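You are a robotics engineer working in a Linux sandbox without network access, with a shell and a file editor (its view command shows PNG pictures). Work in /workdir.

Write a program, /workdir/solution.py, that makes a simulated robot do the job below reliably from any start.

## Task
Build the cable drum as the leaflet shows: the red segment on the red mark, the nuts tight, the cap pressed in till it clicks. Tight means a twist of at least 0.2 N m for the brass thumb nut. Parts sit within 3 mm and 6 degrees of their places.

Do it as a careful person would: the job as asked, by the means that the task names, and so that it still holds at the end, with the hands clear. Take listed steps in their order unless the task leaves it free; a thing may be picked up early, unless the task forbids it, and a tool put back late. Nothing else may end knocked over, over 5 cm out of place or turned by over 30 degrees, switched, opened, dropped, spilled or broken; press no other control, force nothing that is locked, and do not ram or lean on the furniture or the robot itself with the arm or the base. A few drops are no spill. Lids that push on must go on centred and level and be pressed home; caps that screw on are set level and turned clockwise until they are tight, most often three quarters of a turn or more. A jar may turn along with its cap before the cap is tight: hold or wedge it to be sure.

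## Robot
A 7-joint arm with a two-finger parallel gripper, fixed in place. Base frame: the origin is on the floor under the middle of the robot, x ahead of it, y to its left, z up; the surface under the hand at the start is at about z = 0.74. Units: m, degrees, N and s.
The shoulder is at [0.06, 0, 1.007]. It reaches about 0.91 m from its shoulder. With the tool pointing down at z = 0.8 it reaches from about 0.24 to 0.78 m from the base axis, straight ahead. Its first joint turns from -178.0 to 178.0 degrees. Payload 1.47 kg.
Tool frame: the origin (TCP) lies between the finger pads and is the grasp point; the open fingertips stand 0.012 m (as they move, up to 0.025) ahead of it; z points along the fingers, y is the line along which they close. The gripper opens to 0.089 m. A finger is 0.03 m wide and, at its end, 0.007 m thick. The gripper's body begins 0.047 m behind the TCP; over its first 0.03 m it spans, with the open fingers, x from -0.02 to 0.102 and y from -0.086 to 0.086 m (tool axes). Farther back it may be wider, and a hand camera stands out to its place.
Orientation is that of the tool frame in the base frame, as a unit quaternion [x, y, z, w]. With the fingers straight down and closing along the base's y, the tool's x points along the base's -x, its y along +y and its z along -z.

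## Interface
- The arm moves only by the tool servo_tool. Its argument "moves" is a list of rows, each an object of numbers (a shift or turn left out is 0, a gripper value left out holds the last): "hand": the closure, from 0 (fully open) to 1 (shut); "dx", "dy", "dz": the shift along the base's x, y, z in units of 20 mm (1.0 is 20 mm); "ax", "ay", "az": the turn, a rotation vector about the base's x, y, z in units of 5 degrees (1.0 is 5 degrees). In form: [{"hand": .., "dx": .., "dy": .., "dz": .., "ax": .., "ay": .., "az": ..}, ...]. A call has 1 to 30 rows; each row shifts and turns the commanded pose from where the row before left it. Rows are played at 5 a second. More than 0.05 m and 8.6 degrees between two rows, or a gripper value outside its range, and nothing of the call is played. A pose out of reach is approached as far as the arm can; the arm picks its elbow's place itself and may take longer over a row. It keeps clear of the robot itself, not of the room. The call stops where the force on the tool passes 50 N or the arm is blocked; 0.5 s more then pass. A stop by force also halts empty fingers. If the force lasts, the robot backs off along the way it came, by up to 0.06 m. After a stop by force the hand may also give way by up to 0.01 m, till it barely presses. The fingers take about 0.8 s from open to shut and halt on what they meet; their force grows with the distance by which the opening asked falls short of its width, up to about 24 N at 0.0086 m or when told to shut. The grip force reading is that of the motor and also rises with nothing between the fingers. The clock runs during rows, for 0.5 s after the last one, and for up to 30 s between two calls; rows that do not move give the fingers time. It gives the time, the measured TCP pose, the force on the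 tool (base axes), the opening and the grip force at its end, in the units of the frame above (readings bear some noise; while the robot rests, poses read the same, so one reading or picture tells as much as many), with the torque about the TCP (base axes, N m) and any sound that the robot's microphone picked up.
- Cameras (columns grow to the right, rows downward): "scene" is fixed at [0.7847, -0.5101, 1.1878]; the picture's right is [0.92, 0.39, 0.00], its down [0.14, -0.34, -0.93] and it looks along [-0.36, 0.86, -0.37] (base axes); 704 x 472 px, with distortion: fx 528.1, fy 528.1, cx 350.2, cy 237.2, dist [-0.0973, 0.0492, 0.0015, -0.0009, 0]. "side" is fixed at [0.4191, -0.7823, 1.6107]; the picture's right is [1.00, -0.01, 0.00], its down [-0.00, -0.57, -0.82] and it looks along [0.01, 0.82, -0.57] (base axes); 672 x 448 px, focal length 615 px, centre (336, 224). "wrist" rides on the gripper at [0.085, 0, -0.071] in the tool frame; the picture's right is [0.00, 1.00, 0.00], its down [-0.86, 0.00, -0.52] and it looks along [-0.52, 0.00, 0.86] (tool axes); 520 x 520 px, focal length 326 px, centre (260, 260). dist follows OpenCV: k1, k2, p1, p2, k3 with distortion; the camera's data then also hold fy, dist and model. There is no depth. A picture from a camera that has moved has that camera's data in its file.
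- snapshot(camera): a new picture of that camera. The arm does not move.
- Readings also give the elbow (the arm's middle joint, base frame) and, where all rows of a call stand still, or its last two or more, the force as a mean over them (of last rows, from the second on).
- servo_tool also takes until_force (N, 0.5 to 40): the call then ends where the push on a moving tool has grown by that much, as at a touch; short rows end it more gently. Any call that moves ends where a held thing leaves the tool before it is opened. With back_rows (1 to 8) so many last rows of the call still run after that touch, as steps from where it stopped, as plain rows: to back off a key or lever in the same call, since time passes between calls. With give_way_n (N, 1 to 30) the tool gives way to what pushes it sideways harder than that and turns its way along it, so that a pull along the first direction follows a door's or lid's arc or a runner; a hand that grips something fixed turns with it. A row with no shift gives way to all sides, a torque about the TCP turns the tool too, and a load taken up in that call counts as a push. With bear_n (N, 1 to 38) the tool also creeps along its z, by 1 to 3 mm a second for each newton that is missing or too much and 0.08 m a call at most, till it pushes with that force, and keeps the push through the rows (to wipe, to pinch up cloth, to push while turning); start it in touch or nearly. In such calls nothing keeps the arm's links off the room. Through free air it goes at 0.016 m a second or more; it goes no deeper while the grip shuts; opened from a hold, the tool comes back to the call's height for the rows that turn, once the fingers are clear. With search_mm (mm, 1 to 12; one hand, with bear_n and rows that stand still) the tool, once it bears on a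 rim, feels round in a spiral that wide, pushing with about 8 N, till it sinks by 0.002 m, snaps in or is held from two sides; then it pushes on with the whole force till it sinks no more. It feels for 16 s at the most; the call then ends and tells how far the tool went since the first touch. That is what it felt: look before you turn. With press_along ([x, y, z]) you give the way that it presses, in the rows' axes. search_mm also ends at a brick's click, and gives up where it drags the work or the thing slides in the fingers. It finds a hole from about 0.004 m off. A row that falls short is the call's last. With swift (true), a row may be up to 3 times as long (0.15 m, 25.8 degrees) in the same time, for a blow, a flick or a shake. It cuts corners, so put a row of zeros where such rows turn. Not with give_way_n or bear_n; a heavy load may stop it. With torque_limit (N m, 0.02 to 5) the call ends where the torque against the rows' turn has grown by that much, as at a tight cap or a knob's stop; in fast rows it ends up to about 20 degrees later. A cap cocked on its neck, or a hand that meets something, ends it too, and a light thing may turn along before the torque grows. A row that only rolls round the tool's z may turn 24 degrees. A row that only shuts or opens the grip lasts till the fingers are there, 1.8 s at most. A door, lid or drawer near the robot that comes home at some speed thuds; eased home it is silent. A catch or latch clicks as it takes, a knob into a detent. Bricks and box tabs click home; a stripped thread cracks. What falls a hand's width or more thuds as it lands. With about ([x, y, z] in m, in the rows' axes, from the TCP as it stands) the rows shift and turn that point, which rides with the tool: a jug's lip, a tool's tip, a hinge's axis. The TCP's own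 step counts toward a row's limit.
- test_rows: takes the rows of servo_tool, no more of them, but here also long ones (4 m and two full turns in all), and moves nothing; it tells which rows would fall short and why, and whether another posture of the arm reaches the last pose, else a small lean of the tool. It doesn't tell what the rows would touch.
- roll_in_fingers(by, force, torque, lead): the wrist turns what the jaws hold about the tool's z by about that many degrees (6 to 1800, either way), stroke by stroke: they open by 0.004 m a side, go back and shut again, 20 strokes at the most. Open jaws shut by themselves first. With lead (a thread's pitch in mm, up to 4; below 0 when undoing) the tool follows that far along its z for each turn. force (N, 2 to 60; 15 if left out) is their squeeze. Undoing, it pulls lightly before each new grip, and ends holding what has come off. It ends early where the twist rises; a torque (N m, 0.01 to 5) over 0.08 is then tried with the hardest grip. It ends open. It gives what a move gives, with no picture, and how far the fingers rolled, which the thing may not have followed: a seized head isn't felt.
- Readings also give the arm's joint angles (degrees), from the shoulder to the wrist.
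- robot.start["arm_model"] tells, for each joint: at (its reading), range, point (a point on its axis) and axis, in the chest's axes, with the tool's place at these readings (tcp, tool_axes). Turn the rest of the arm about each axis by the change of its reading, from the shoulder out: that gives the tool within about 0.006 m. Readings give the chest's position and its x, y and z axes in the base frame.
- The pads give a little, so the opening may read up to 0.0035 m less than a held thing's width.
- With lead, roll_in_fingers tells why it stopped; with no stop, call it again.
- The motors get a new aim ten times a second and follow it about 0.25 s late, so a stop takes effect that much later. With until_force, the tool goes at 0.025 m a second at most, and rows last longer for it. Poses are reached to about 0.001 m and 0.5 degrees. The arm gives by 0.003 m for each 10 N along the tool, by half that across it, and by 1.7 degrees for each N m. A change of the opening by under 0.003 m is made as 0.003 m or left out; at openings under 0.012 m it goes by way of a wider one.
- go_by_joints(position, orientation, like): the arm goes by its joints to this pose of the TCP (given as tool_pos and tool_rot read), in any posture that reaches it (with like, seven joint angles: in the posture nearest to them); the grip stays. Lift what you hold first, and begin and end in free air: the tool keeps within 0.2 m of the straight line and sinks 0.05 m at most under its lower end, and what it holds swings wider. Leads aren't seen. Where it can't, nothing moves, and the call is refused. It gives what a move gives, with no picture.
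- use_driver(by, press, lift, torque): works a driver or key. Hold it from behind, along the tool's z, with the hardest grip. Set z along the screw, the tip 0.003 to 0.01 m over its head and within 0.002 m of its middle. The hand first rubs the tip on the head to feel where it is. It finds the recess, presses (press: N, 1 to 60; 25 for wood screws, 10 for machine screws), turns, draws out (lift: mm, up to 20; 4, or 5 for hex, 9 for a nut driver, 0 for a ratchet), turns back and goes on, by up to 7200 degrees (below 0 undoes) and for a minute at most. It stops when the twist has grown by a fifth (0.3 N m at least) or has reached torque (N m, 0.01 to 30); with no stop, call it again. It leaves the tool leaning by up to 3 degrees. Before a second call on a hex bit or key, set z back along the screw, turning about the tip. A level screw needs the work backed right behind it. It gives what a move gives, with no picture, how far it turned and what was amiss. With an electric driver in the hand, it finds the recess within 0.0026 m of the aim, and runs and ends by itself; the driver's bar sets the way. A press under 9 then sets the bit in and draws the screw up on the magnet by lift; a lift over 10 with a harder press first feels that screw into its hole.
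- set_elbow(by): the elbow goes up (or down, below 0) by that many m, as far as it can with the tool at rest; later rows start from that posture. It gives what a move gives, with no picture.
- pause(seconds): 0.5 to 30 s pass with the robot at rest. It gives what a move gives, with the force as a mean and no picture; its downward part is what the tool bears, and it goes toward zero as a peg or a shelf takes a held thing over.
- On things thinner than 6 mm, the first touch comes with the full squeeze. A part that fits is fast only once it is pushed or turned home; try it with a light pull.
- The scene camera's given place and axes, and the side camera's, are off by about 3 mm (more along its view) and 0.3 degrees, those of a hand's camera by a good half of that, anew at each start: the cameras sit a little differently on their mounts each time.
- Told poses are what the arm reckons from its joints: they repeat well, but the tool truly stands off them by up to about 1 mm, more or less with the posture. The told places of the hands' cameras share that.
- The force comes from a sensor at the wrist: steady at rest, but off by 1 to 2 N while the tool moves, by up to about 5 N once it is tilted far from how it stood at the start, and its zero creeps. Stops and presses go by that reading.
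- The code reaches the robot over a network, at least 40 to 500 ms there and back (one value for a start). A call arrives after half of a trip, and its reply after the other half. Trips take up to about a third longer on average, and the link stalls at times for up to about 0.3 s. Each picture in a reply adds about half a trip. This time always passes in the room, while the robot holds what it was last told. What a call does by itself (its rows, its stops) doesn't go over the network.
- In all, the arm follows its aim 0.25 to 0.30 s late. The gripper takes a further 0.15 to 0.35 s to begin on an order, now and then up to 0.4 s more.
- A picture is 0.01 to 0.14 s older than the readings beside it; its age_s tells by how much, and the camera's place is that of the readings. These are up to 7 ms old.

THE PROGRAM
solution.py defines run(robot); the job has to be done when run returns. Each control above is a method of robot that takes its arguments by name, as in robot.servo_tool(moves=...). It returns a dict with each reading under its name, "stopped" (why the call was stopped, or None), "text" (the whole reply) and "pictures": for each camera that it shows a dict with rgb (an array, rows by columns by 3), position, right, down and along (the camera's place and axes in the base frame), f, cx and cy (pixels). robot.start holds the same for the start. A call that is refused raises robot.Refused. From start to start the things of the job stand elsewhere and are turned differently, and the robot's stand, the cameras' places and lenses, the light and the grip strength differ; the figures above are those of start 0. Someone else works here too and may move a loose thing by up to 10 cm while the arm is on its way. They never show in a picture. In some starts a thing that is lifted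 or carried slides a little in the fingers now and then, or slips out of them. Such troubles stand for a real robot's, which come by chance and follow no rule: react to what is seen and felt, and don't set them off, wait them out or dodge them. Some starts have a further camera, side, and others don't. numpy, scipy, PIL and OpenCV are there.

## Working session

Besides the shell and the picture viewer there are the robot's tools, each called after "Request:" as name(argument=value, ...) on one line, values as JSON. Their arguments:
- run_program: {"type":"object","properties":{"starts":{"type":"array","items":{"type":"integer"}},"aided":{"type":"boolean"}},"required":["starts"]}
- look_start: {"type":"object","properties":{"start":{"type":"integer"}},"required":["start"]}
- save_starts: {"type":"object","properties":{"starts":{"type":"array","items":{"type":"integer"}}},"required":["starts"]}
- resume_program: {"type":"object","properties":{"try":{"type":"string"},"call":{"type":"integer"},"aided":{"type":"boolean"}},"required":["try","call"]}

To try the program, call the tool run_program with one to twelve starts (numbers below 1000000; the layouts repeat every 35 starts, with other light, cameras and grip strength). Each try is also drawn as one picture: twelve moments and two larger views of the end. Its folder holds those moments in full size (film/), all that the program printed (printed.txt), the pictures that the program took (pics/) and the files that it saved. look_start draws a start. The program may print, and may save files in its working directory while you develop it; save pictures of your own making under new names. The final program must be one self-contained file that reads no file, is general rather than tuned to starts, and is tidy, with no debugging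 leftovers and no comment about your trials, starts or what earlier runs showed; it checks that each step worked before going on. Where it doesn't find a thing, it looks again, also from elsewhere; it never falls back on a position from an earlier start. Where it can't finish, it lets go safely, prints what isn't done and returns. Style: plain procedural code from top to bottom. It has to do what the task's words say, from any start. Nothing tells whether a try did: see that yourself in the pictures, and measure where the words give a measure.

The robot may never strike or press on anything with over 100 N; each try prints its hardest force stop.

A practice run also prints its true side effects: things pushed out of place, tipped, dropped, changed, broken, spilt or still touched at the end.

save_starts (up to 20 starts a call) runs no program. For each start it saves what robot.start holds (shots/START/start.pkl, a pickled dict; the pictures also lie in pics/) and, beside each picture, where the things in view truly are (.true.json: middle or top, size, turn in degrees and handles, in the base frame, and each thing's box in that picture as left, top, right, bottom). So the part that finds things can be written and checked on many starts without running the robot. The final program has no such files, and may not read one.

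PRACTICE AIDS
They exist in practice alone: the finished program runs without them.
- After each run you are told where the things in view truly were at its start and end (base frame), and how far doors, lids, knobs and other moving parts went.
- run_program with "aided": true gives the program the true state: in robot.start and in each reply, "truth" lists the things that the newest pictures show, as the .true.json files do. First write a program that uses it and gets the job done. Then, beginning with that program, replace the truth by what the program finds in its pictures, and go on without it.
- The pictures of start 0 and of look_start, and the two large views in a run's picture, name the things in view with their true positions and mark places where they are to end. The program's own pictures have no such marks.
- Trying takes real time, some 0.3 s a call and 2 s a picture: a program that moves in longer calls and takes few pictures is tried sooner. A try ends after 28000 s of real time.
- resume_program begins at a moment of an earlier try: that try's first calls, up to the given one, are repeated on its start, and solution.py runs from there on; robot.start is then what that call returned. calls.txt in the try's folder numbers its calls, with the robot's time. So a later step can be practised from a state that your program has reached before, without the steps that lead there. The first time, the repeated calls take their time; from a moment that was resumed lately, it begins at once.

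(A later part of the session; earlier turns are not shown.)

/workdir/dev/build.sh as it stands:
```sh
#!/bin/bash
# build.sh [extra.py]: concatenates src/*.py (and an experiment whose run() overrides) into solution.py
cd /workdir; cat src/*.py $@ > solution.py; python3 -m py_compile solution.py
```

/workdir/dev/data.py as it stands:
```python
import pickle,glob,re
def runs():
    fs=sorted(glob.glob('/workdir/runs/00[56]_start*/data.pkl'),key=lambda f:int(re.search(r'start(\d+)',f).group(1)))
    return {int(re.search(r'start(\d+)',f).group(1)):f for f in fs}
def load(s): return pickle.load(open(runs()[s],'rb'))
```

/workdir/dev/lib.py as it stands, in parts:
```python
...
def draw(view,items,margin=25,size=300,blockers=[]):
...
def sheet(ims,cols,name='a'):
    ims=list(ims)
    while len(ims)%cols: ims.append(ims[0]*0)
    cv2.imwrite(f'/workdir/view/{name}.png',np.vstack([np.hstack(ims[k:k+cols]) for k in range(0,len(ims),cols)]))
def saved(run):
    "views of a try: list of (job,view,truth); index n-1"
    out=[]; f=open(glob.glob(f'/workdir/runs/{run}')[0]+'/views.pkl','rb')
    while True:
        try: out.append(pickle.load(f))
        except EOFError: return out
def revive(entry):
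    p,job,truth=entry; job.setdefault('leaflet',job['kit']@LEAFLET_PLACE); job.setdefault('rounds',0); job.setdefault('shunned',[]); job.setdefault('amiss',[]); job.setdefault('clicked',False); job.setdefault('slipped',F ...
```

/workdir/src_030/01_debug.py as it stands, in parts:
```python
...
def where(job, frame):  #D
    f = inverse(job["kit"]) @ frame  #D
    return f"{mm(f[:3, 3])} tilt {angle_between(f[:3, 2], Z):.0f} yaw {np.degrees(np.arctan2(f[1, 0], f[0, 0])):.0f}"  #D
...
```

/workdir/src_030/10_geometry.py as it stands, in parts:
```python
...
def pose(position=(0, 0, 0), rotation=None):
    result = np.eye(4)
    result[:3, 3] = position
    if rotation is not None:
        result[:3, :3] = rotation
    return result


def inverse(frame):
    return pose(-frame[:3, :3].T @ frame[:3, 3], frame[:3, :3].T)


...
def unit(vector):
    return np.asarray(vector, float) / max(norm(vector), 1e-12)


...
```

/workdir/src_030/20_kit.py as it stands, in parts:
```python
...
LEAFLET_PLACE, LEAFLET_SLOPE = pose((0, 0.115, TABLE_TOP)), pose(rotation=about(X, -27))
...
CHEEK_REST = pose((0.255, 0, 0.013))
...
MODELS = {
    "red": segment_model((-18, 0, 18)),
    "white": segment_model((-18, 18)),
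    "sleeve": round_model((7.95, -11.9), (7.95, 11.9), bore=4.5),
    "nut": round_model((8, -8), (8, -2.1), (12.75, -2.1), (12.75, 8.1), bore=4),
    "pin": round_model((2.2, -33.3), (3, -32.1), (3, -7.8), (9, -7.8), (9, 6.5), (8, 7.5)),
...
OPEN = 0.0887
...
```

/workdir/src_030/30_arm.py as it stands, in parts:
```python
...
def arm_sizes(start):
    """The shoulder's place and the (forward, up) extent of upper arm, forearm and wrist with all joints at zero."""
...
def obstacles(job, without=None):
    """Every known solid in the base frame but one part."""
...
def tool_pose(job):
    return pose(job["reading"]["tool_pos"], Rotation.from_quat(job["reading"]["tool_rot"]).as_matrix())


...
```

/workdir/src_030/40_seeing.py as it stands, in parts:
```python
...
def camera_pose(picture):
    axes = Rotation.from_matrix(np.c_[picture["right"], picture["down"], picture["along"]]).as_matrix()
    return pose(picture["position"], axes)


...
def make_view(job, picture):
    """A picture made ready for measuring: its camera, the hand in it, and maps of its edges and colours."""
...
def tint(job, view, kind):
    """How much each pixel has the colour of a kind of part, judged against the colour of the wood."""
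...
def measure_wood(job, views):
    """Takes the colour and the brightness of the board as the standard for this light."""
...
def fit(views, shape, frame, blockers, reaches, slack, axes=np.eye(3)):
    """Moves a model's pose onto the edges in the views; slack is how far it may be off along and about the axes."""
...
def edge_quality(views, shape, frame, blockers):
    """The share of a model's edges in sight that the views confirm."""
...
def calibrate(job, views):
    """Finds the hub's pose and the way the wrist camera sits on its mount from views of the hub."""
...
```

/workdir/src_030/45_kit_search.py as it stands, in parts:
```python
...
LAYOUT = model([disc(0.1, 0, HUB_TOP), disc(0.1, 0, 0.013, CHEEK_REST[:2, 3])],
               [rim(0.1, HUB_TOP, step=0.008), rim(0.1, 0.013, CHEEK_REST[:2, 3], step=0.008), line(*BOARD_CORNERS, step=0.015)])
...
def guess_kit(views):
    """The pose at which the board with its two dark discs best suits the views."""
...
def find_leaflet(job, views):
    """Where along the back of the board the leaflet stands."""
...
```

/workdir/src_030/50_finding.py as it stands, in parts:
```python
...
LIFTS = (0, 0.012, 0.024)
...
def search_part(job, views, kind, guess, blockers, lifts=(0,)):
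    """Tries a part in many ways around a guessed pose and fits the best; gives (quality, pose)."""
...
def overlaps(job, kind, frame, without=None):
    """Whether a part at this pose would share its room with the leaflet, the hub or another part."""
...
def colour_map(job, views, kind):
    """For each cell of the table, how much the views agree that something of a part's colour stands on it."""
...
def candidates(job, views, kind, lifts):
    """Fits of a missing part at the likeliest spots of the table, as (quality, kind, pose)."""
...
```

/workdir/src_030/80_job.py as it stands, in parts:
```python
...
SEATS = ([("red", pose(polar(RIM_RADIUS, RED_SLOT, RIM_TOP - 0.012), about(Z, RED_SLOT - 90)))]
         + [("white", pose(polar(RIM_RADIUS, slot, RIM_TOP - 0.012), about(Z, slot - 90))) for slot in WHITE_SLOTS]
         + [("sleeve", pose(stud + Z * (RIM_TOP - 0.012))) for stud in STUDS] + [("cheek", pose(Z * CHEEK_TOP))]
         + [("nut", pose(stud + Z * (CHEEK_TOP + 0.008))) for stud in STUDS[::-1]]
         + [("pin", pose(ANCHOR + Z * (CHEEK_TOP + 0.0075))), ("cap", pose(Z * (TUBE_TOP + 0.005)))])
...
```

```bash
cd /workdir && ls runs/031_start112778 && ls runs/031_start112778/pics | wc -l && ls runs/031_start112778/pics | tail -5 && cat runs/031_start112778/printed.txt && sed -n 478,560p runs/031_start112778/calls.txt | cut -c1-200; cat dev/resume.py
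```

```text
calls.txt
film
film.png
pics
printed.txt
solution.py
406
768_wrist.png
770_wrist.json
770_wrist.png
772_wrist.json
772_wrist.png
The white rim segment slipped out of the fingers and is searched for.
The nut is tight at 0.31 N m.
The nut is tight at 0.25 N m.
The nut is tight at 0.26 N m.
The shaft cap slipped out of the fingers and is searched for.
Not done: still to be built in: shaft cap.
478 1028.3 s snapshot
479 1030.3 s servo_tool
480 1033.9 s servo_tool
481 1034.0 s snapshot
482 1039.0 s servo_tool
483 1039.0 s snapshot
484 1042.1 s servo_tool
485 1048.2 s servo_tool
486 1048.3 s snapshot
487 1050.8 s servo_tool
488 1052.0 s servo_tool
489 1054.0 s servo_tool
490 1055.4 s servo_tool
491 1057.8 s servo_tool
492 1061.2 s servo_tool
493 1062.5 s servo_tool
494 1064.3 s servo_tool
495 1067.1 s servo_tool
496 1067.2 s snapshot
497 1071.3 s servo_tool
498 1071.5 s snapshot
499 1083.6 s servo_tool
500 1089.7 s servo_tool
501 1090.9 s servo_tool
502 1091.0 s snapshot
503 1093.8 s servo_tool
504 1093.8 s snapshot
505 1096.4 s servo_tool
506 1096.5 s snapshot
507 1098.8 s servo_tool
508 1098.9 s snapshot
509 1101.5 s servo_tool
510 1101.5 s snapshot
511 1104.1 s servo_tool
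512 1106.8 s go_by_joints
513 1109.2 s servo_tool
514 1109.3 s snapshot
515 1111.4 s servo_tool
516 1111.5 s snapshot
517 1114.3 s servo_tool
518 1114.4 s snapshot
519 1116.6 s servo_tool
520 1116.7 s snapshot
521 1119.5 s servo_tool
522 1119.5 s snapshot
523 1124.5 s servo_tool
524 1124.6 s snapshot
525 1132.8 s servo_tool
526 1135.5 s servo_tool
527 1138.7 s go_by_joints
528 1141.3 s servo_tool
529 1141.4 s snapshot
530 1144.3 s servo_tool
531 1144.5 s snapshot
532 1147.2 s servo_tool
533 1147.3 s snapshot
534 1153.2 s servo_tool
535 1153.3 s snapshot
536 1155.7 s servo_tool
537 1155.8 s snapshot
538 1158.3 s servo_tool
539 1158.4 s snapshot
540 1160.7 s servo_tool
541 1160.8 s snapshot
542 1165.8 s servo_tool
543 1165.9 s snapshot
544 1168.4 s servo_tool
545 1168.5 s snapshot
546 1170.8 s servo_tool
547 1170.9 s snapshot
548 1174.5 s servo_tool
549 1174.6 s snapshot
550 1205.5 s servo_tool
551 1210.7 s servo_tool
552 1210.8 s snapshot
553 1213.6 s servo_tool
554 1216.7 s go_by_joints
555 1219.5 s servo_tool
556 1219.6 s snapshot
557 1233.7 s servo_tool
558 1239.1 s servo_tool
559 1239.2 s snapshot
560 1242.0 s servo_tool
#!/usr/bin/env python3
# resume.py RUN n [body.py]: builds solution.py that goes on from saved view n of RUN (prints the call to resume from); body.py defines body(job)
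exec(open('/workdir/dev/lib.py').read())
import base64,zlib
run,n=sys.argv[1],int(sys.argv[2]); state=saved(run)[n-1][1]
calls=[l.split()[0] for l in open(f'/workdir/runs/{run}/calls.txt') if 'snapshot' in l]
calls=calls[-len(saved(run)):]
blob=base64.b64encode(zlib.compress(pickle.dumps(state))).decode()
body=open(sys.argv[3]).read() if len(sys.argv)>3 else 'def body(job):\n    empty_hand(job)\n    build(job)\n'
open('/workdir/dev/x_resume.py','w').write(f'''
{body}
def run(robot):
    import base64,zlib
    LOG["file"]=open("log.txt","w")
    job=pickle.loads(zlib.decompress(base64.b64decode("{blob}"))); job["robot"]=robot
    body(job)
''')
os.system('/workdir/dev/build.sh dev/x_resume.py'); print('resume',run,'call',calls[n-1])
```

```bash
cd /workdir; cat dev/m.py; ls runs/031_start112778/pics | grep png | tr '\n' ' ' | sed 's/_wrist.png//g'; cat runs/031_start112778/pics/496_wrist.json; python3 dev/m.py view/a.png 4 0.75 runs/031_start112778/pics/{481,483,486,496,498,502,504,506}_wrist.png
```

```text
#!/usr/bin/env python3
import sys,cv2,numpy as np,os
# m.py out cols scale files...
out,cols,scale=sys.argv[1],int(sys.argv[2]),float(sys.argv[3]); fs=sys.argv[4:]
ims=[]
for f in fs:
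    im=cv2.imread(f); im=cv2.resize(im,None,fx=scale,fy=scale,interpolation=cv2.INTER_CUBIC if scale>1 else cv2.INTER_AREA)
    cv2.putText(im,os.path.basename(f)[:-4],(3,14),0,0.5,(0,255,255),1); ims.append(im)
H=max(i.shape[0] for i in ims);W=max(i.shape[1] for i in ims)
rows=(len(ims)+cols-1)//cols
M=np.zeros((rows*H,cols*W,3),np.uint8)
for k,i in enumerate(ims): M[k//cols*H:k//cols*H+i.shape[0],k%cols*W:k%cols*W+i.shape[1]]=i
cv2.imwrite(out,M)
000_scene.png 000_side.png 000 003 005 008 010 014 017 019 022 024 027 029 032 037 040 042 048 050 055 062 068 072 077 081 089 095 098 101 104 111 114 119 123 125 129 139 141 144 147 150 157 162 166 168 170 173 176 184 190 192 196 202 208 211 213 217 223 228 232 234 237 244 249 252 254 258 266 272 275 277 280 288 293 296 299 302 304 307 313 319 322 324 327 335 380 383 386 389 396 441 445 447 451 458 503 506 508 511 513 516 524 529 532 534 537 548 550 554 556 558 560 562 566 568 570 572 575 577 582 584 586 588 590 592 594 596 598 600 602 606 610 613 615 617 619 621 623 625 627 629 631 634 637 639 641 643 645 647 649 651 653 655 657 661 665 668 670 672 674 676 678 680 682 684 686 688 691 693 696 698 700 702 704 706 708 710 712 717 719 724 726 728 730 732 734 736 740 742 744 746 749 751 753 755 759 761 763 766 768 770 772 cat: runs/031_start112778/pics/496_wrist.json: No such file or directory
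[ WARN:0@0.010] global loadsave.cpp:275 findDecoder imread_('runs/031_start112778/pics/481_wrist.png'): can't open/read file: check file path/integrity
Traceback (most recent call last):
  File "/workdir/dev/m.py", line 7, in <module>
    im=cv2.imread(f); im=cv2.resize(im,None,fx=scale,fy=scale,interpolation=cv2.INTER_CUBIC if scale>1 else cv2.INTER_AREA)
                         ~~~~~~~~~~^^^^^^^^^^^^^^^^^^^^^^^^^^^^^^^^^^^^^^^^^^^^^^^^^^^^^^^^^^^^^^^^^^^^^^^^^^^^^^^^^^^^^^^^
cv2.error: OpenCV(4.12.0) /io/opencv/modules/imgproc/src/resize.cpp:4208: error: (-215:Assertion failed) !ssize.empty() in function 'resize'
```

```bash
cd /workdir && tail -3 runs/031_start112778/calls.txt; cat runs/031_start112778/pics/554_wrist.json; python3 dev/m.py view/a.png 4 0.75 runs/031_start112778/pics/{532,534,537,548,550,554,556,558}_wrist.png
```

```text
720 1619.8 s servo_tool
721 1620.7 s servo_tool
722 1622.3 s servo_tool
{"position": [0.3453, 0.5898, 0.9964], "right": [0.7078, 0.7064, 0.0026], "down": [0.6668, -0.6693, 0.3278], "along": [0.2333, -0.2304, -0.9448], "f": 325.7, "cx": 260.0, "cy": 260.0, "age_s": 0.082}
```

View /workdir/view/a.png

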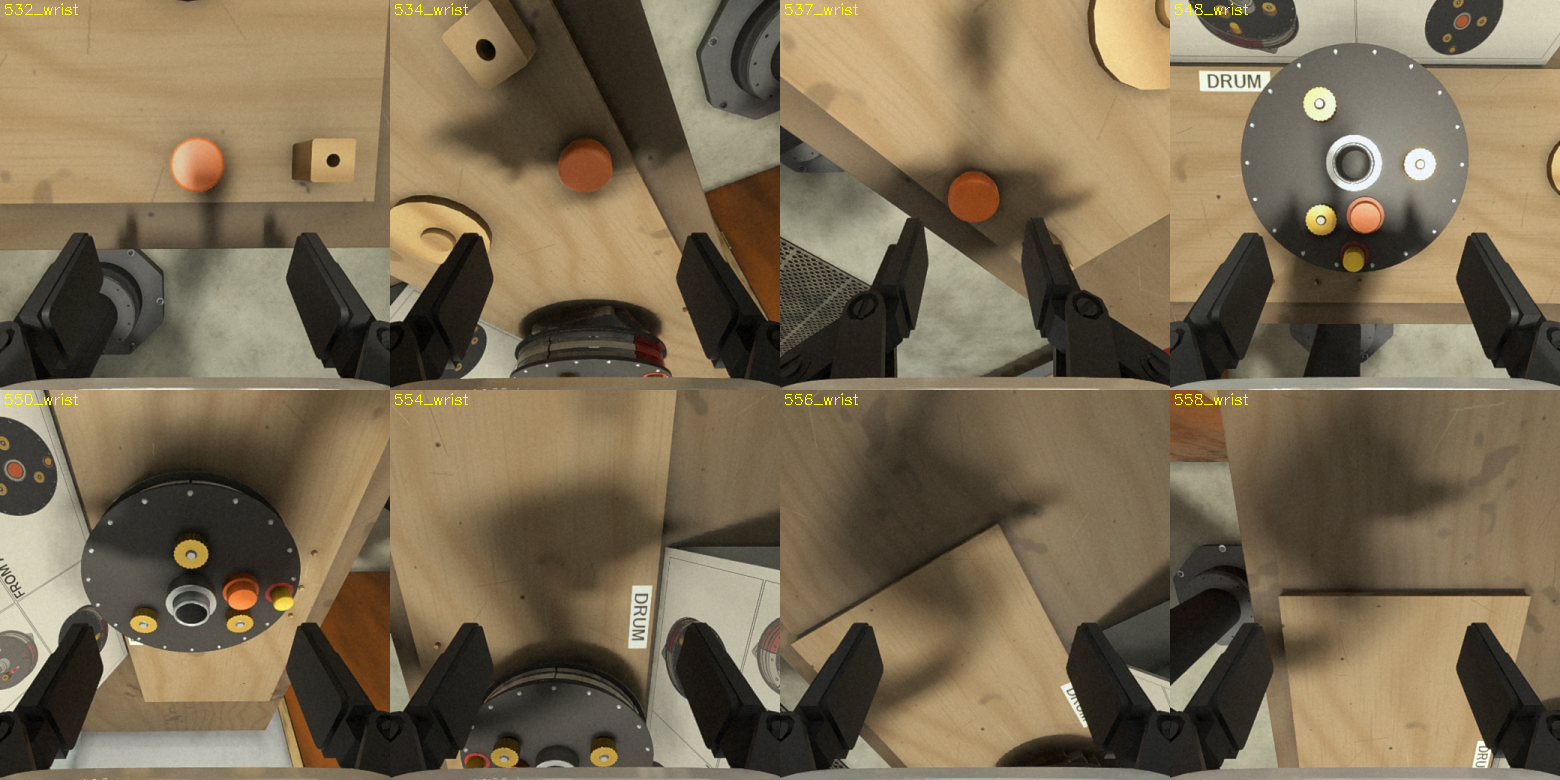

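```bash
cd /workdir && cat > dev/frompics.py <<'EOF'
exec(open('/workdir/dev/lib.py').read())
import json
def pic(run,name):
    p=json.load(open(f'/workdir/runs/{run}/pics/{name}.json')); p['rgb']=cv2.imread(f'/workdir/runs/{run}/pics/{name}.png')[...,::-1].copy(); return p
def numbers(run): return sorted(int(os.path.basename(f)[:-10]) for f in glob.glob(f'/workdir/runs/{run}/pics/*_wrist.png'))
def pview(job,run,n,opening=OPEN):
    p=pic(run,f'{n:03d}_wrist'); tool=camera_pose(p)@inverse(job['camera_on_tool'])
    job['reading']=dict(job['reading'],tool_pos=tool[:3,3],tool_rot=Rotation.from_matrix(tool[:3,:3]).as_quat(),opening=opening)
    v=make_view(job,p); v['n']=n; return v
def pjob(run,built):
    "job of a final-build try, with so many steps built"
    st=pickle.load(open('/workdir/shots/0/start.pkl','rb'))
    job=dict(robot=None,reading=st,arm=arm_sizes(st),parts=[],held=None,mount=np.eye(4),decoys=[],shunned=[],rounds=1,clicked=False,slipped=False,amiss=[],unfound=0)
    job['camera_on_tool']=inverse(tool_pose(job))@camera_pose(st['pictures']['wrist'])
    far=[pview(job,run,0)]+[make_view(job,pic(run,os.path.basename(f)[:-4])) for f in glob.glob(f'/workdir/runs/{run}/pics/000_s*.png')]
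    job['kit']=guess_kit(far); job['leaflet']=job['kit']@LEAFLET_PLACE
    V=[pview(job,run,n) for n in numbers(run)[1:5]]
    job['kit']=fit(V[:1],LAYOUT,job['kit'],[],(20,14,8,5,3),(0.01,0.01,0.001,1e-4,1e-4,0.1))
    print('calib',calibrate(job,V),job['kit'][:3,3])
    job['parts']=[dict(kind='cheek',pose=job['kit']@CHEEK_REST,built=False,tries=0)]; job['leaflet']=find_leaflet(job,far+V); measure_wood(job,V)
    job['parts']=[dict(kind=k,pose=job['kit']@p,built=True,tries=1) for k,p in SEATS[:built]]
    return job
EOF
cat > /tmp/a.py <<'EOF'
exec(open('/workdir/dev/frompics.py').read())
LOG['file']=sys.stdout
run='031_start112778'
job=pjob(run,14)
V=[pview(job,run,n) for n in (548,550)]
pickle.dump(job,open('/tmp/job112778.pkl','wb'))
c=colour_map(job,V,'cap'); print(c.max())
for s,k,f in candidates(job,V,'cap',(0,0.012)): print(s,where(job,f))
guess=pose((0.483,0.349,0.826)); s,f=search_part(job,V,'cap',guess,obstacles(job),(0,)); print(s,where(job,f),overlaps(job,'cap',f))
sheet([draw(v,[(MODELS['cap'],f)],size=400) for v in V]+[cv2.resize(np.dstack([tint(job,v,'cap')*255]*3).astype(np.uint8),(400,400)) for v in V],4)
EOF
python3 /tmp/a.py
```

```text
calib 0.7559345332034438 [0.507 0.387 0.752]
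0.86948466
0    seed cap 0.77 [9.0 -47.0 0.0] [548, 550] 0.7
0    seed cap 0.53 [-387.0 -215.0 0.0] [550] 0.32
0    seed cap 0.49 [-132.0 -215.0 0.0] [550] 0.16
0    seed cap 0.39 [-21.0 -203.0 0.0] [548, 550] 0.15
0    seed cap 0.39 [-333.0 -188.0 0.0] [550] 0.29
0    seed cap 0.39 [36.0 -38.0 0.0] [550, 548] 0.49
0    seed cap 0.36 [-108.0 -197.0 0.0] [548, 550] 0.14
0    seed cap 0.36 [-48.0 -215.0 0.0] [548, 550] 0.15
0.31593522548675534 [-360.9 -210.9 3.2] tilt 90 yaw 63
0.493683488368988 [10.1 -42.5 81.2] tilt 28 yaw 138
0.7023301124572754 [10.0 -44.0 68.8] tilt 180 yaw 45 True
```

View /workdir/view/a.png

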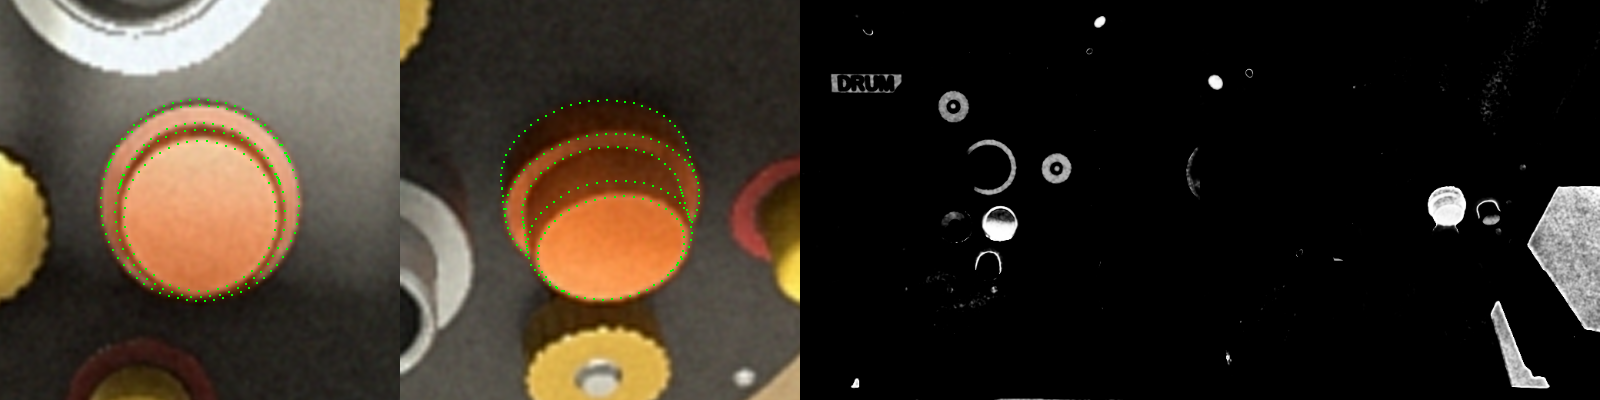

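```bash
cd /workdir; cat runs/031_start648324/printed.txt; ls runs/031_start648324/pics | grep png | tr '\n' ' ' | sed 's/_wrist.png//g' | tail -c 400; python3 dev/m.py view/a.png 8 0.4 $(ls runs/031_start648324/pics/*_wrist.png | tail -40)
```

```text
The nut is tight at 0.27 N m.
The nut is tight at 0.30 N m.
The brass thumb nut slipped out of the fingers and is searched for.
The nut is tight at 0.25 N m.
The anchor pin slipped out of the fingers and is searched for.
The shaft cap slipped out of the fingers and is searched for.
The shaft cap did not go in and was put down again.
The shaft cap did not go in and was put down again.
The drum is built.
235 237 240 246 251 256 259 261 265 271 276 280 282 285 292 298 301 303 306 312 318 321 325 329 336 342 344 348 355 400 404 406 409 416 462 465 467 471 479 481 484 486 489 495 499 544 549 551 555 557 560 570 572 575 577 580 583 586 592 596 601 604 606 609 620 622 625 627 631 638 644 647 650 656 658 664 666 669 671 673 678 686 688 690 693 699 701 707 709 712 715 718 721 727 733 735 737 741 748 759 
```

View /workdir/view/a.png

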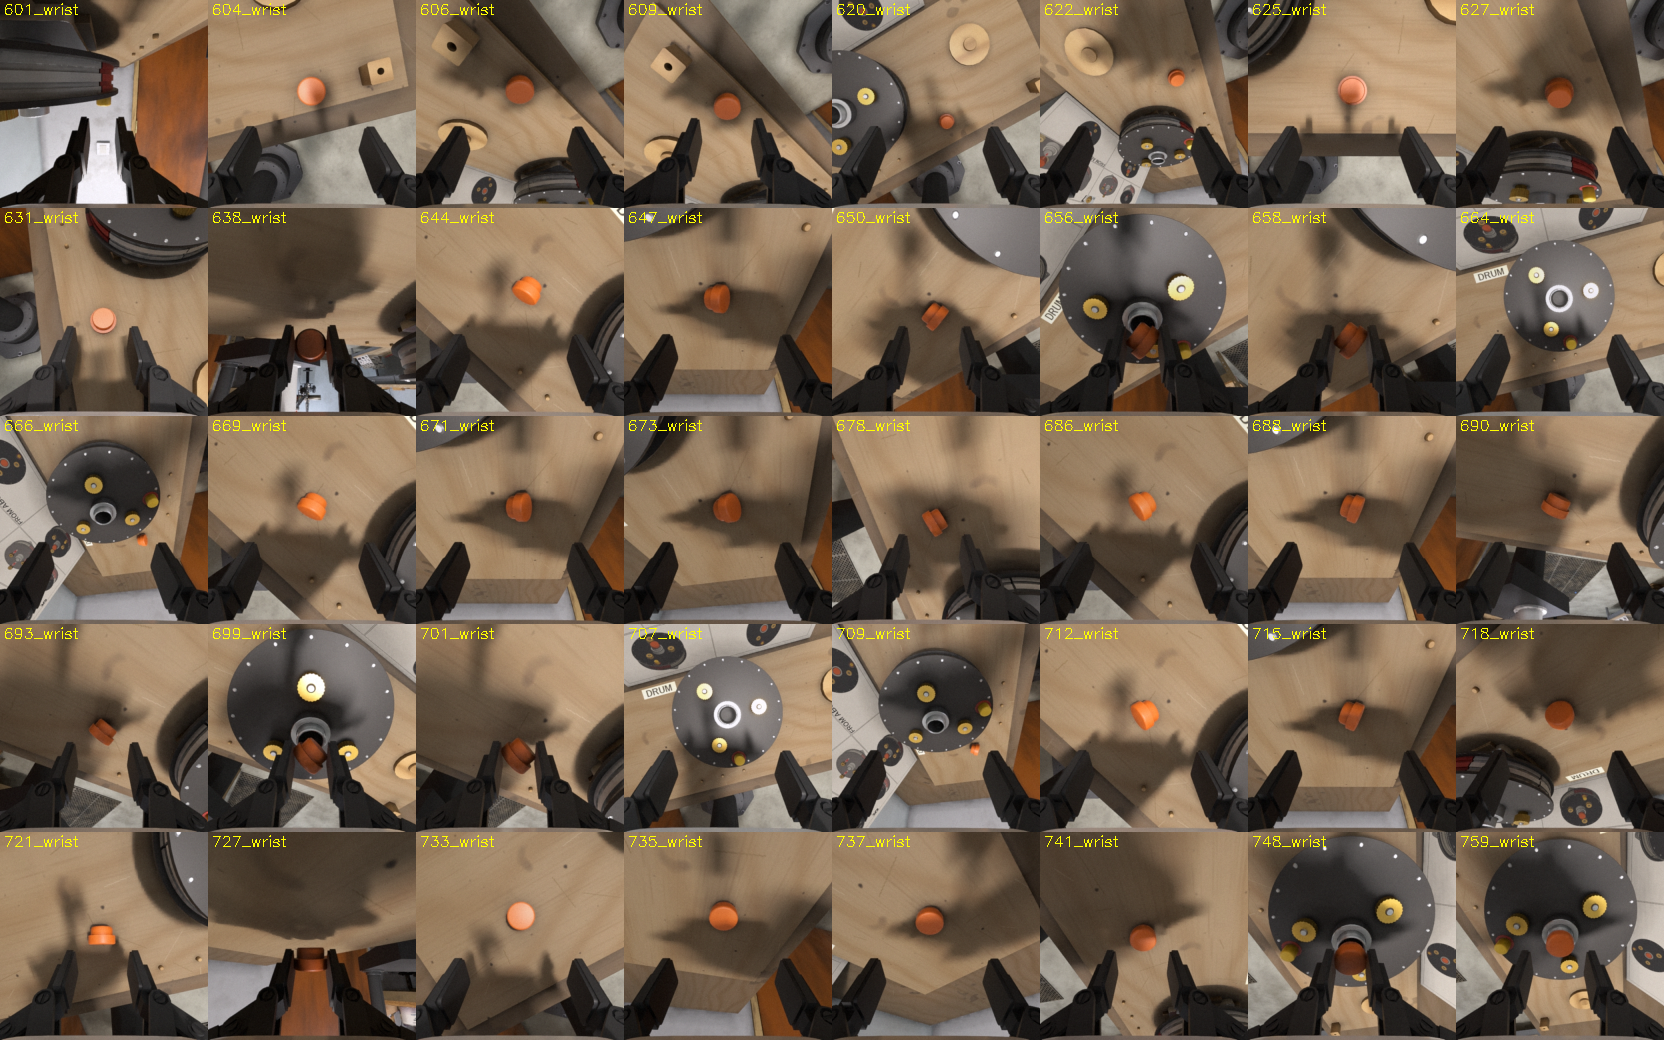

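```bash
cd /workdir && cat > /tmp/b.py <<'EOF'
exec(open('/workdir/dev/frompics.py').read())
LOG['file']=sys.stdout
run='031_start648324'
job=pjob(run,14)
pickle.dump(job,open('/tmp/job648324.pkl','wb'))
ims=[]
for ns in ((644,647),(669,671,673),(686,688,690),(712,715,718)):
    V=[pview(job,run,n) for n in ns]
    eye=V[0]['camera']; ray=eye[:3,:3]@unit((0,-0.1,1)); spot=eye[:3,3]+ray*(job['kit'][2,3]+0.015-eye[2,3])/ray[2]
    s,f=search_part(job,V,'cap',pose(spot),obstacles(job),LIFTS); print(ns,s,where(job,f),where(job,pose(spot)),edge_quality(V,MODELS['cap'],f,[]))
    s,g=search_part(job,V,'cap',f,obstacles(job),LIFTS); print('   again',s,where(job,g),edge_quality(V,MODELS['cap'],g,[]))
    ims+=[draw(v,[(MODELS['cap'],f)],size=330) for v in V]+([ims[0]*0] if len(V)==2 and ims else [])
    if len(ims)%3: ims.append(ims[0]*0)
sheet(ims,6)
EOF
python3 /tmp/b.py
```

```text
calib 0.7281909151505177 [0.578 0.316 0.753]
(644, 647) 0.550067275762558 [-168.2 -58.1 15.0] tilt 0 yaw 45 [-167.9 -71.0 15.0] tilt 0 yaw 45 0.5511772025137597
   again 0.5451945215463638 [-168.5 -58.3 15.0] tilt 0 yaw 45 0.5422682595081088
(669, 671, 673) 0.5310510855913162 [-166.2 -70.3 17.2] tilt 18 yaw 100 [-167.5 -70.8 15.0] tilt 0 yaw 45 0.5816456145177706
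   again 0.5314541321992874 [-166.1 -70.4 17.3] tilt 19 yaw 100 0.57872414679491
(686, 688, 690) 0.4939643144607544 [-169.2 -71.3 15.0] tilt 0 yaw 45 [-166.6 -70.4 15.0] tilt 0 yaw 45 0.39519644874677645
   again 0.49314190447330475 [-169.1 -71.3 15.0] tilt 0 yaw 45 0.395504815361651
(712, 715, 718) 0.49631948888301847 [-168.0 -73.8 17.2] tilt 68 yaw -17 [-167.1 -70.5 15.0] tilt 0 yaw 45 0.5896973312514892
   again 0.49998358011245725 [-167.9 -73.4 17.0] tilt 66 yaw -17 0.558434036598472
```

View /workdir/view/a.png

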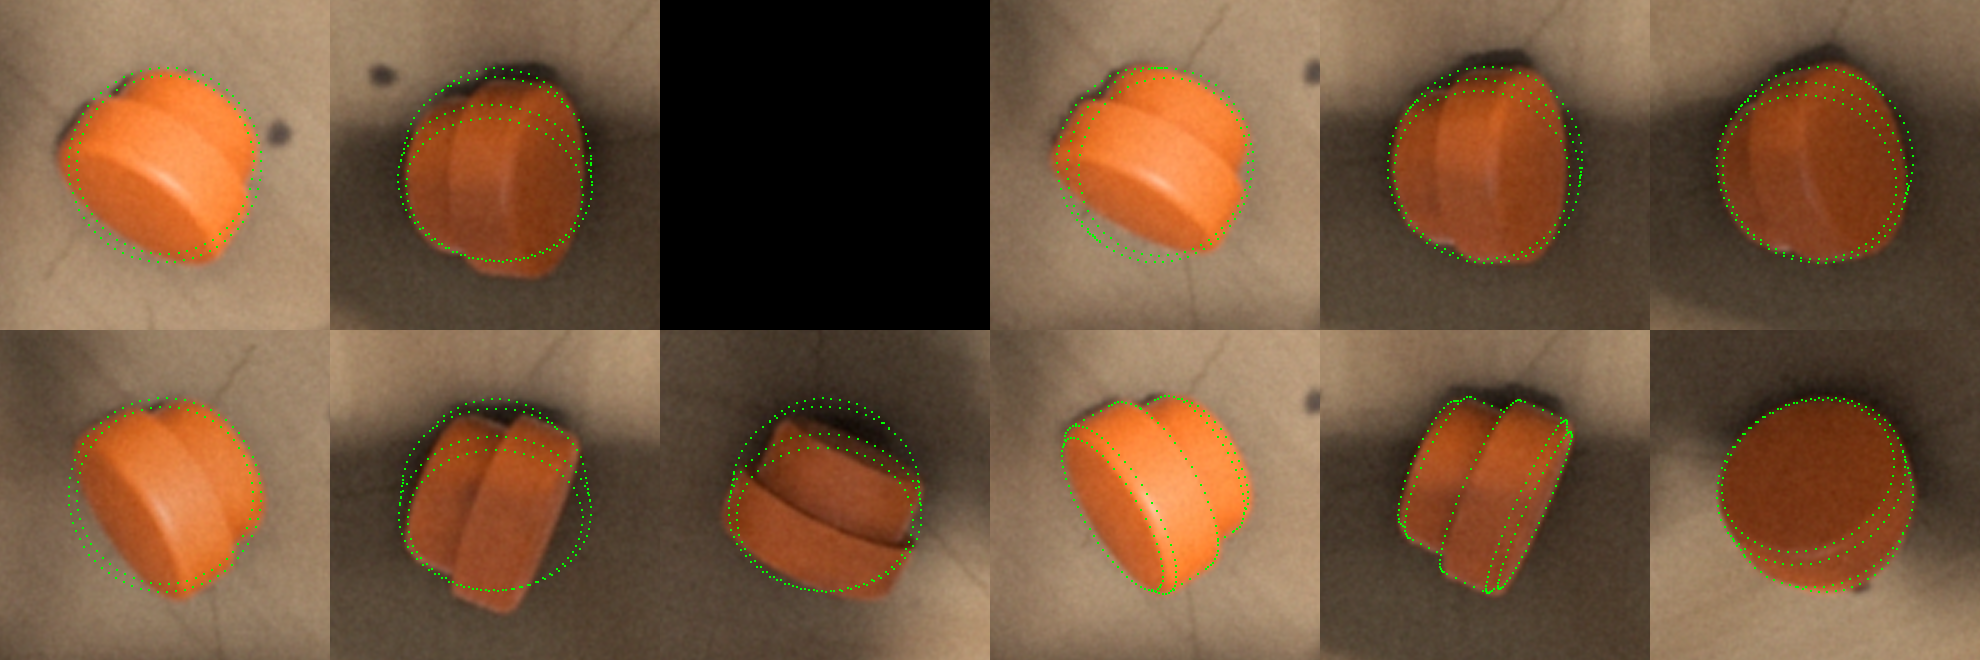

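```bash
cd /workdir; nproc; free -g | head -2; ls -d runs/*/views.pkl | wc -l; grep -h " inspect \(cap\|nut\|pin\|sleeve\)" runs/0{19,2,3}*/log.txt | awk '{print $3}' | sort | uniq -c; grep " inspect \(cap\|nut\|pin\|sleeve\)" runs/0{19,2,3}*/log.txt | grep TRUTH | cut -c6-190; echo; grep " inspect cap" runs/0*/log.txt | grep -v "tilt 0 " | cut -c6-190
```

```text
2
               total        used        free      shared  buff/cache   available
Mem:               3           0           3           0           0           3
56
     62 cap
    251 nut
     72 pin
    202 sleeve
021_start19/log.txt:1070  inspect nut [116, 117] 0.47 [-417.0 -160.5 5.8] tilt 5 yaw 46 moved [-18.7 -6.2 4.6] TRUTH [-1.1 -1.0 -11.3] tilt 0 vs 5
021_start25/log.txt:1047  inspect pin [99, 100] 0.12 [344.7 -117.7 30.9] tilt 90 yaw 178 moved [-0.1 10.0 -4.9] TRUTH [97.6 -36.2 -34.6] tilt 91 vs 90
021_start25/log.txt:1061  inspect pin [101, 102] 0.64 [426.5 -92.9 -1.3] tilt 85 yaw -66 moved [-0.6 0.2 2.1] TRUTH [1.0 0.2 -1.3] tilt 91 vs 85
021_start5/log.txt:1054  inspect pin [99, 100] 0.58 [249.7 -110.9 9.6] tilt 96 yaw 77 moved [-2.1 0.2 0.5] TRUTH [0.6 0.1 -0.6] tilt 91 vs 96
022_start66/log.txt:1408  inspect pin [138, 139] 0.27 [-31.4 -44.8 121.0] tilt 1 yaw 45 moved [7.7 -11.2 19.0] TRUTH [-59.9 116.0 -98.0] tilt 91 vs 1
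023_start92/log.txt:643  inspect nut [72, 73] 0.24 [64.0 -138.3 8.0] tilt 0 yaw 45 moved [-0.2 -0.2 -0.1] TRUTH [86.2 -31.2 0.7] tilt 0 vs 0
024_start100/log.txt:580  inspect nut [76, 77] 0.13 [142.1 -157.8 12.7] tilt 90 yaw -0 moved [-9.1 -10.2 4.2] TRUTH [44.0 -16.1 -4.5] tilt 0 vs 90
024_start76/log.txt:926  inspect cap [93, 94] 0.69 [269.8 -143.4 16.3] tilt 18 yaw 48 moved [-0.2 -0.8 0.9] TRUTH [-1.2 0.1 -1.2] tilt 0 vs 18
026_start136144/log.txt:1199  inspect cap [107, 108] 0.08 [340.1 -129.6 57.6] tilt 37 yaw 88 moved [34.2 -30.7 42.3] TRUTH [22.6 41.8 -43.4] tilt 0 vs 37
028_start122/log.txt:500  inspect sleeve [67, 68] 0.68 [-372.4 -125.4 11.8] tilt 0 yaw 45 moved [-0.4 -0.3 -0.3] TRUTH [0.1 0.6 3.7] tilt 0 vs 0
028_start122/log.txt:542  inspect sleeve [73, 74] 0.63 [2.7 -138.2 11.9] tilt 0 yaw 45 moved [0.7 -2.3 0.0] TRUTH [-0.5 0.5 3.6] tilt 0 vs 0
028_start122/log.txt:588  inspect sleeve [78, 79] 0.58 [-70.7 -187.1 -5.1] tilt 90 yaw -177 moved [0.3 -2.0 -0.2] TRUTH [0.0 1.3 2.6] tilt 90 vs 90
028_start122/log.txt:620  inspect sleeve [81, 82] 0.56 [-70.7 -186.9 -5.0] tilt 90 yaw 3 moved [0.1 0.2 0.1] TRUTH [-0.1 1.1 2.5] tilt 90 vs 90
028_start122/log.txt:723  inspect nut [95, 96] 0.67 [184.0 -138.8 8.0] tilt 0 yaw 45 moved [0.2 0.1 -0.1] TRUTH [-0.4 0.9 2.5] tilt 0 vs 0
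028_start122/log.txt:838  inspect nut [100, 101] 0.67 [124.2 -198.7 -5.0] tilt 180 yaw 45 moved [0.3 0.5 -0.1] TRUTH [0.2 1.1 2.6] tilt 180 vs 180
028_start122/log.txt:998  inspect nut [108, 109] 0.66 [123.8 -198.6 -5.0] tilt 180 yaw 45 moved [-0.1 0.3 0.0] TRUTH [0.4 0.7 2.6] tilt 180 vs 180
028_start122/log.txt:1167  inspect pin [119, 120] 0.7 [271.9 -137.6 33.3] tilt 0 yaw 45 moved [0.1 0.4 -0.3] TRUTH [-0.5 0.1 3.1] tilt 0 vs 0
028_start133/log.txt:1130  inspect pin [99, 100] 0.31 [285.4 -127.7 16.7] tilt 59 yaw -121 moved [-19.3 27.1 -19.1] TRUTH [8.2 18.4 0.2] tilt 91 vs 59
029_start159/log.txt:731  inspect sleeve [103, 104] 0.05 [-254.9 -91.1 12.9] tilt 58 yaw -90 moved [-2.5 -30.9 0.7] TRUTH [72.9 63.1 0.3] tilt 0 vs 58
```

```bash
cd /workdir && cat > dev/t_cases.py <<'EOF'
# collects the close inspections of round parts from aided runs into /workdir/dev/cases/*.pkl
exec(open('/workdir/dev/lib.py').read())
import re
os.makedirs('/workdir/dev/cases',exist_ok=True)
for pat in sys.argv[1:]:
  for d in sorted(glob.glob(f'/workdir/runs/{pat}*')):
    run=os.path.basename(d)
    if not os.path.exists(d+'/views.pkl'): continue
    S=saved(run); out=[]
    for l in open(d+'/log.txt'):
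        m=re.search(r' inspect (cap|nut|pin|sleeve) \[([\d, ]+)\] ([\d.]+)',l)
        if not m: continue
        ns=eval('['+m[2]+']')
        if max(ns)>len(S) or S[ns[0]-1][2] is None: continue
        out.append((run,m[1],ns,float(m[3]),[S[n-1] for n in ns]))
    pickle.dump(out,open(f'/workdir/dev/cases/{run}.pkl','wb')); print(run,len(out),end='; ')
EOF
python3 dev/t_cases.py 021 022 023 024 028 029 030; du -sh dev/cases; df -h /workdir | tail -1
python3 - <<'EOF'
exec(open('/workdir/dev/lib.py').read())
C=pickle.load(open('/workdir/dev/cases/030_start123.pkl','rb'))
job,v=revive(C[4][4][0]); print([t for t in v['truth'] if 'nut' in t['name'] or 'cap' in t['name']])
EOF
```

```text
021_start5 10; 022_start43 8; 022_start63 4; 022_start65 8; 023_start79 8; 023_start81 10; 023_start90 9; 023_start92 9; 023_start93 10; 024_start103 8; 024_start70 8; 024_start73 9; 024_start76 10; 024_start78 9; 024_start83 8; 024_start87 9; 024_start98 11; 028_start106 10; 028_start119 13; 028_start122 11; 028_start123 0; 028_start124 0; 028_start126 10; 028_start128 11; 028_start131 11; 028_start133 10; 028_start135 8; 028_start137 9; 028_start139 12; 029_start123 0; 029_start124 9; 029_start148 9; 029_start158 0; 029_start159 10; 029_start170 8; 029_start193 9; 029_start194 9; 030_start122 10; 030_start123 12; 030_start158 9; 030_start169 8; 030_start228 9; 030_start263 9; 247M	dev/cases
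/dev/vda        252G  6.2G   76G   8% /
[{'name': 'brass thumb nut', 'centre': [0.424, 0.223, 0.752], 'size': [0.026, 0.026, 0.016], 'yaw': -35.0, 'tilt': 66, 'foot_top_z': [0.735, 0.77]}, {'name': 'brass thumb nut', 'centre': [0.277, 0.39, 0.761], 'size': [0.026, 0.026, 0.016], 'yaw': 176.0, 'tilt': 0, 'foot_top_z': [0.753, 0.769]}, {'name': 'brass thumb nut', 'centre': [0.382, 0.304, 0.761], 'size': [0.026, 0.026, 0.016], 'yaw': 20.0, 'tilt': 0, 'foot_top_z': [0.753, 0.769]}, {'name': 'shaft cap', 'centre': [0.566, 0.142, 0.763], 'size': [0.032, 0.032, 0.02], 'yaw': -34.0, 'tilt': 0, 'foot_top_z': [0.753, 0.773]}]
```

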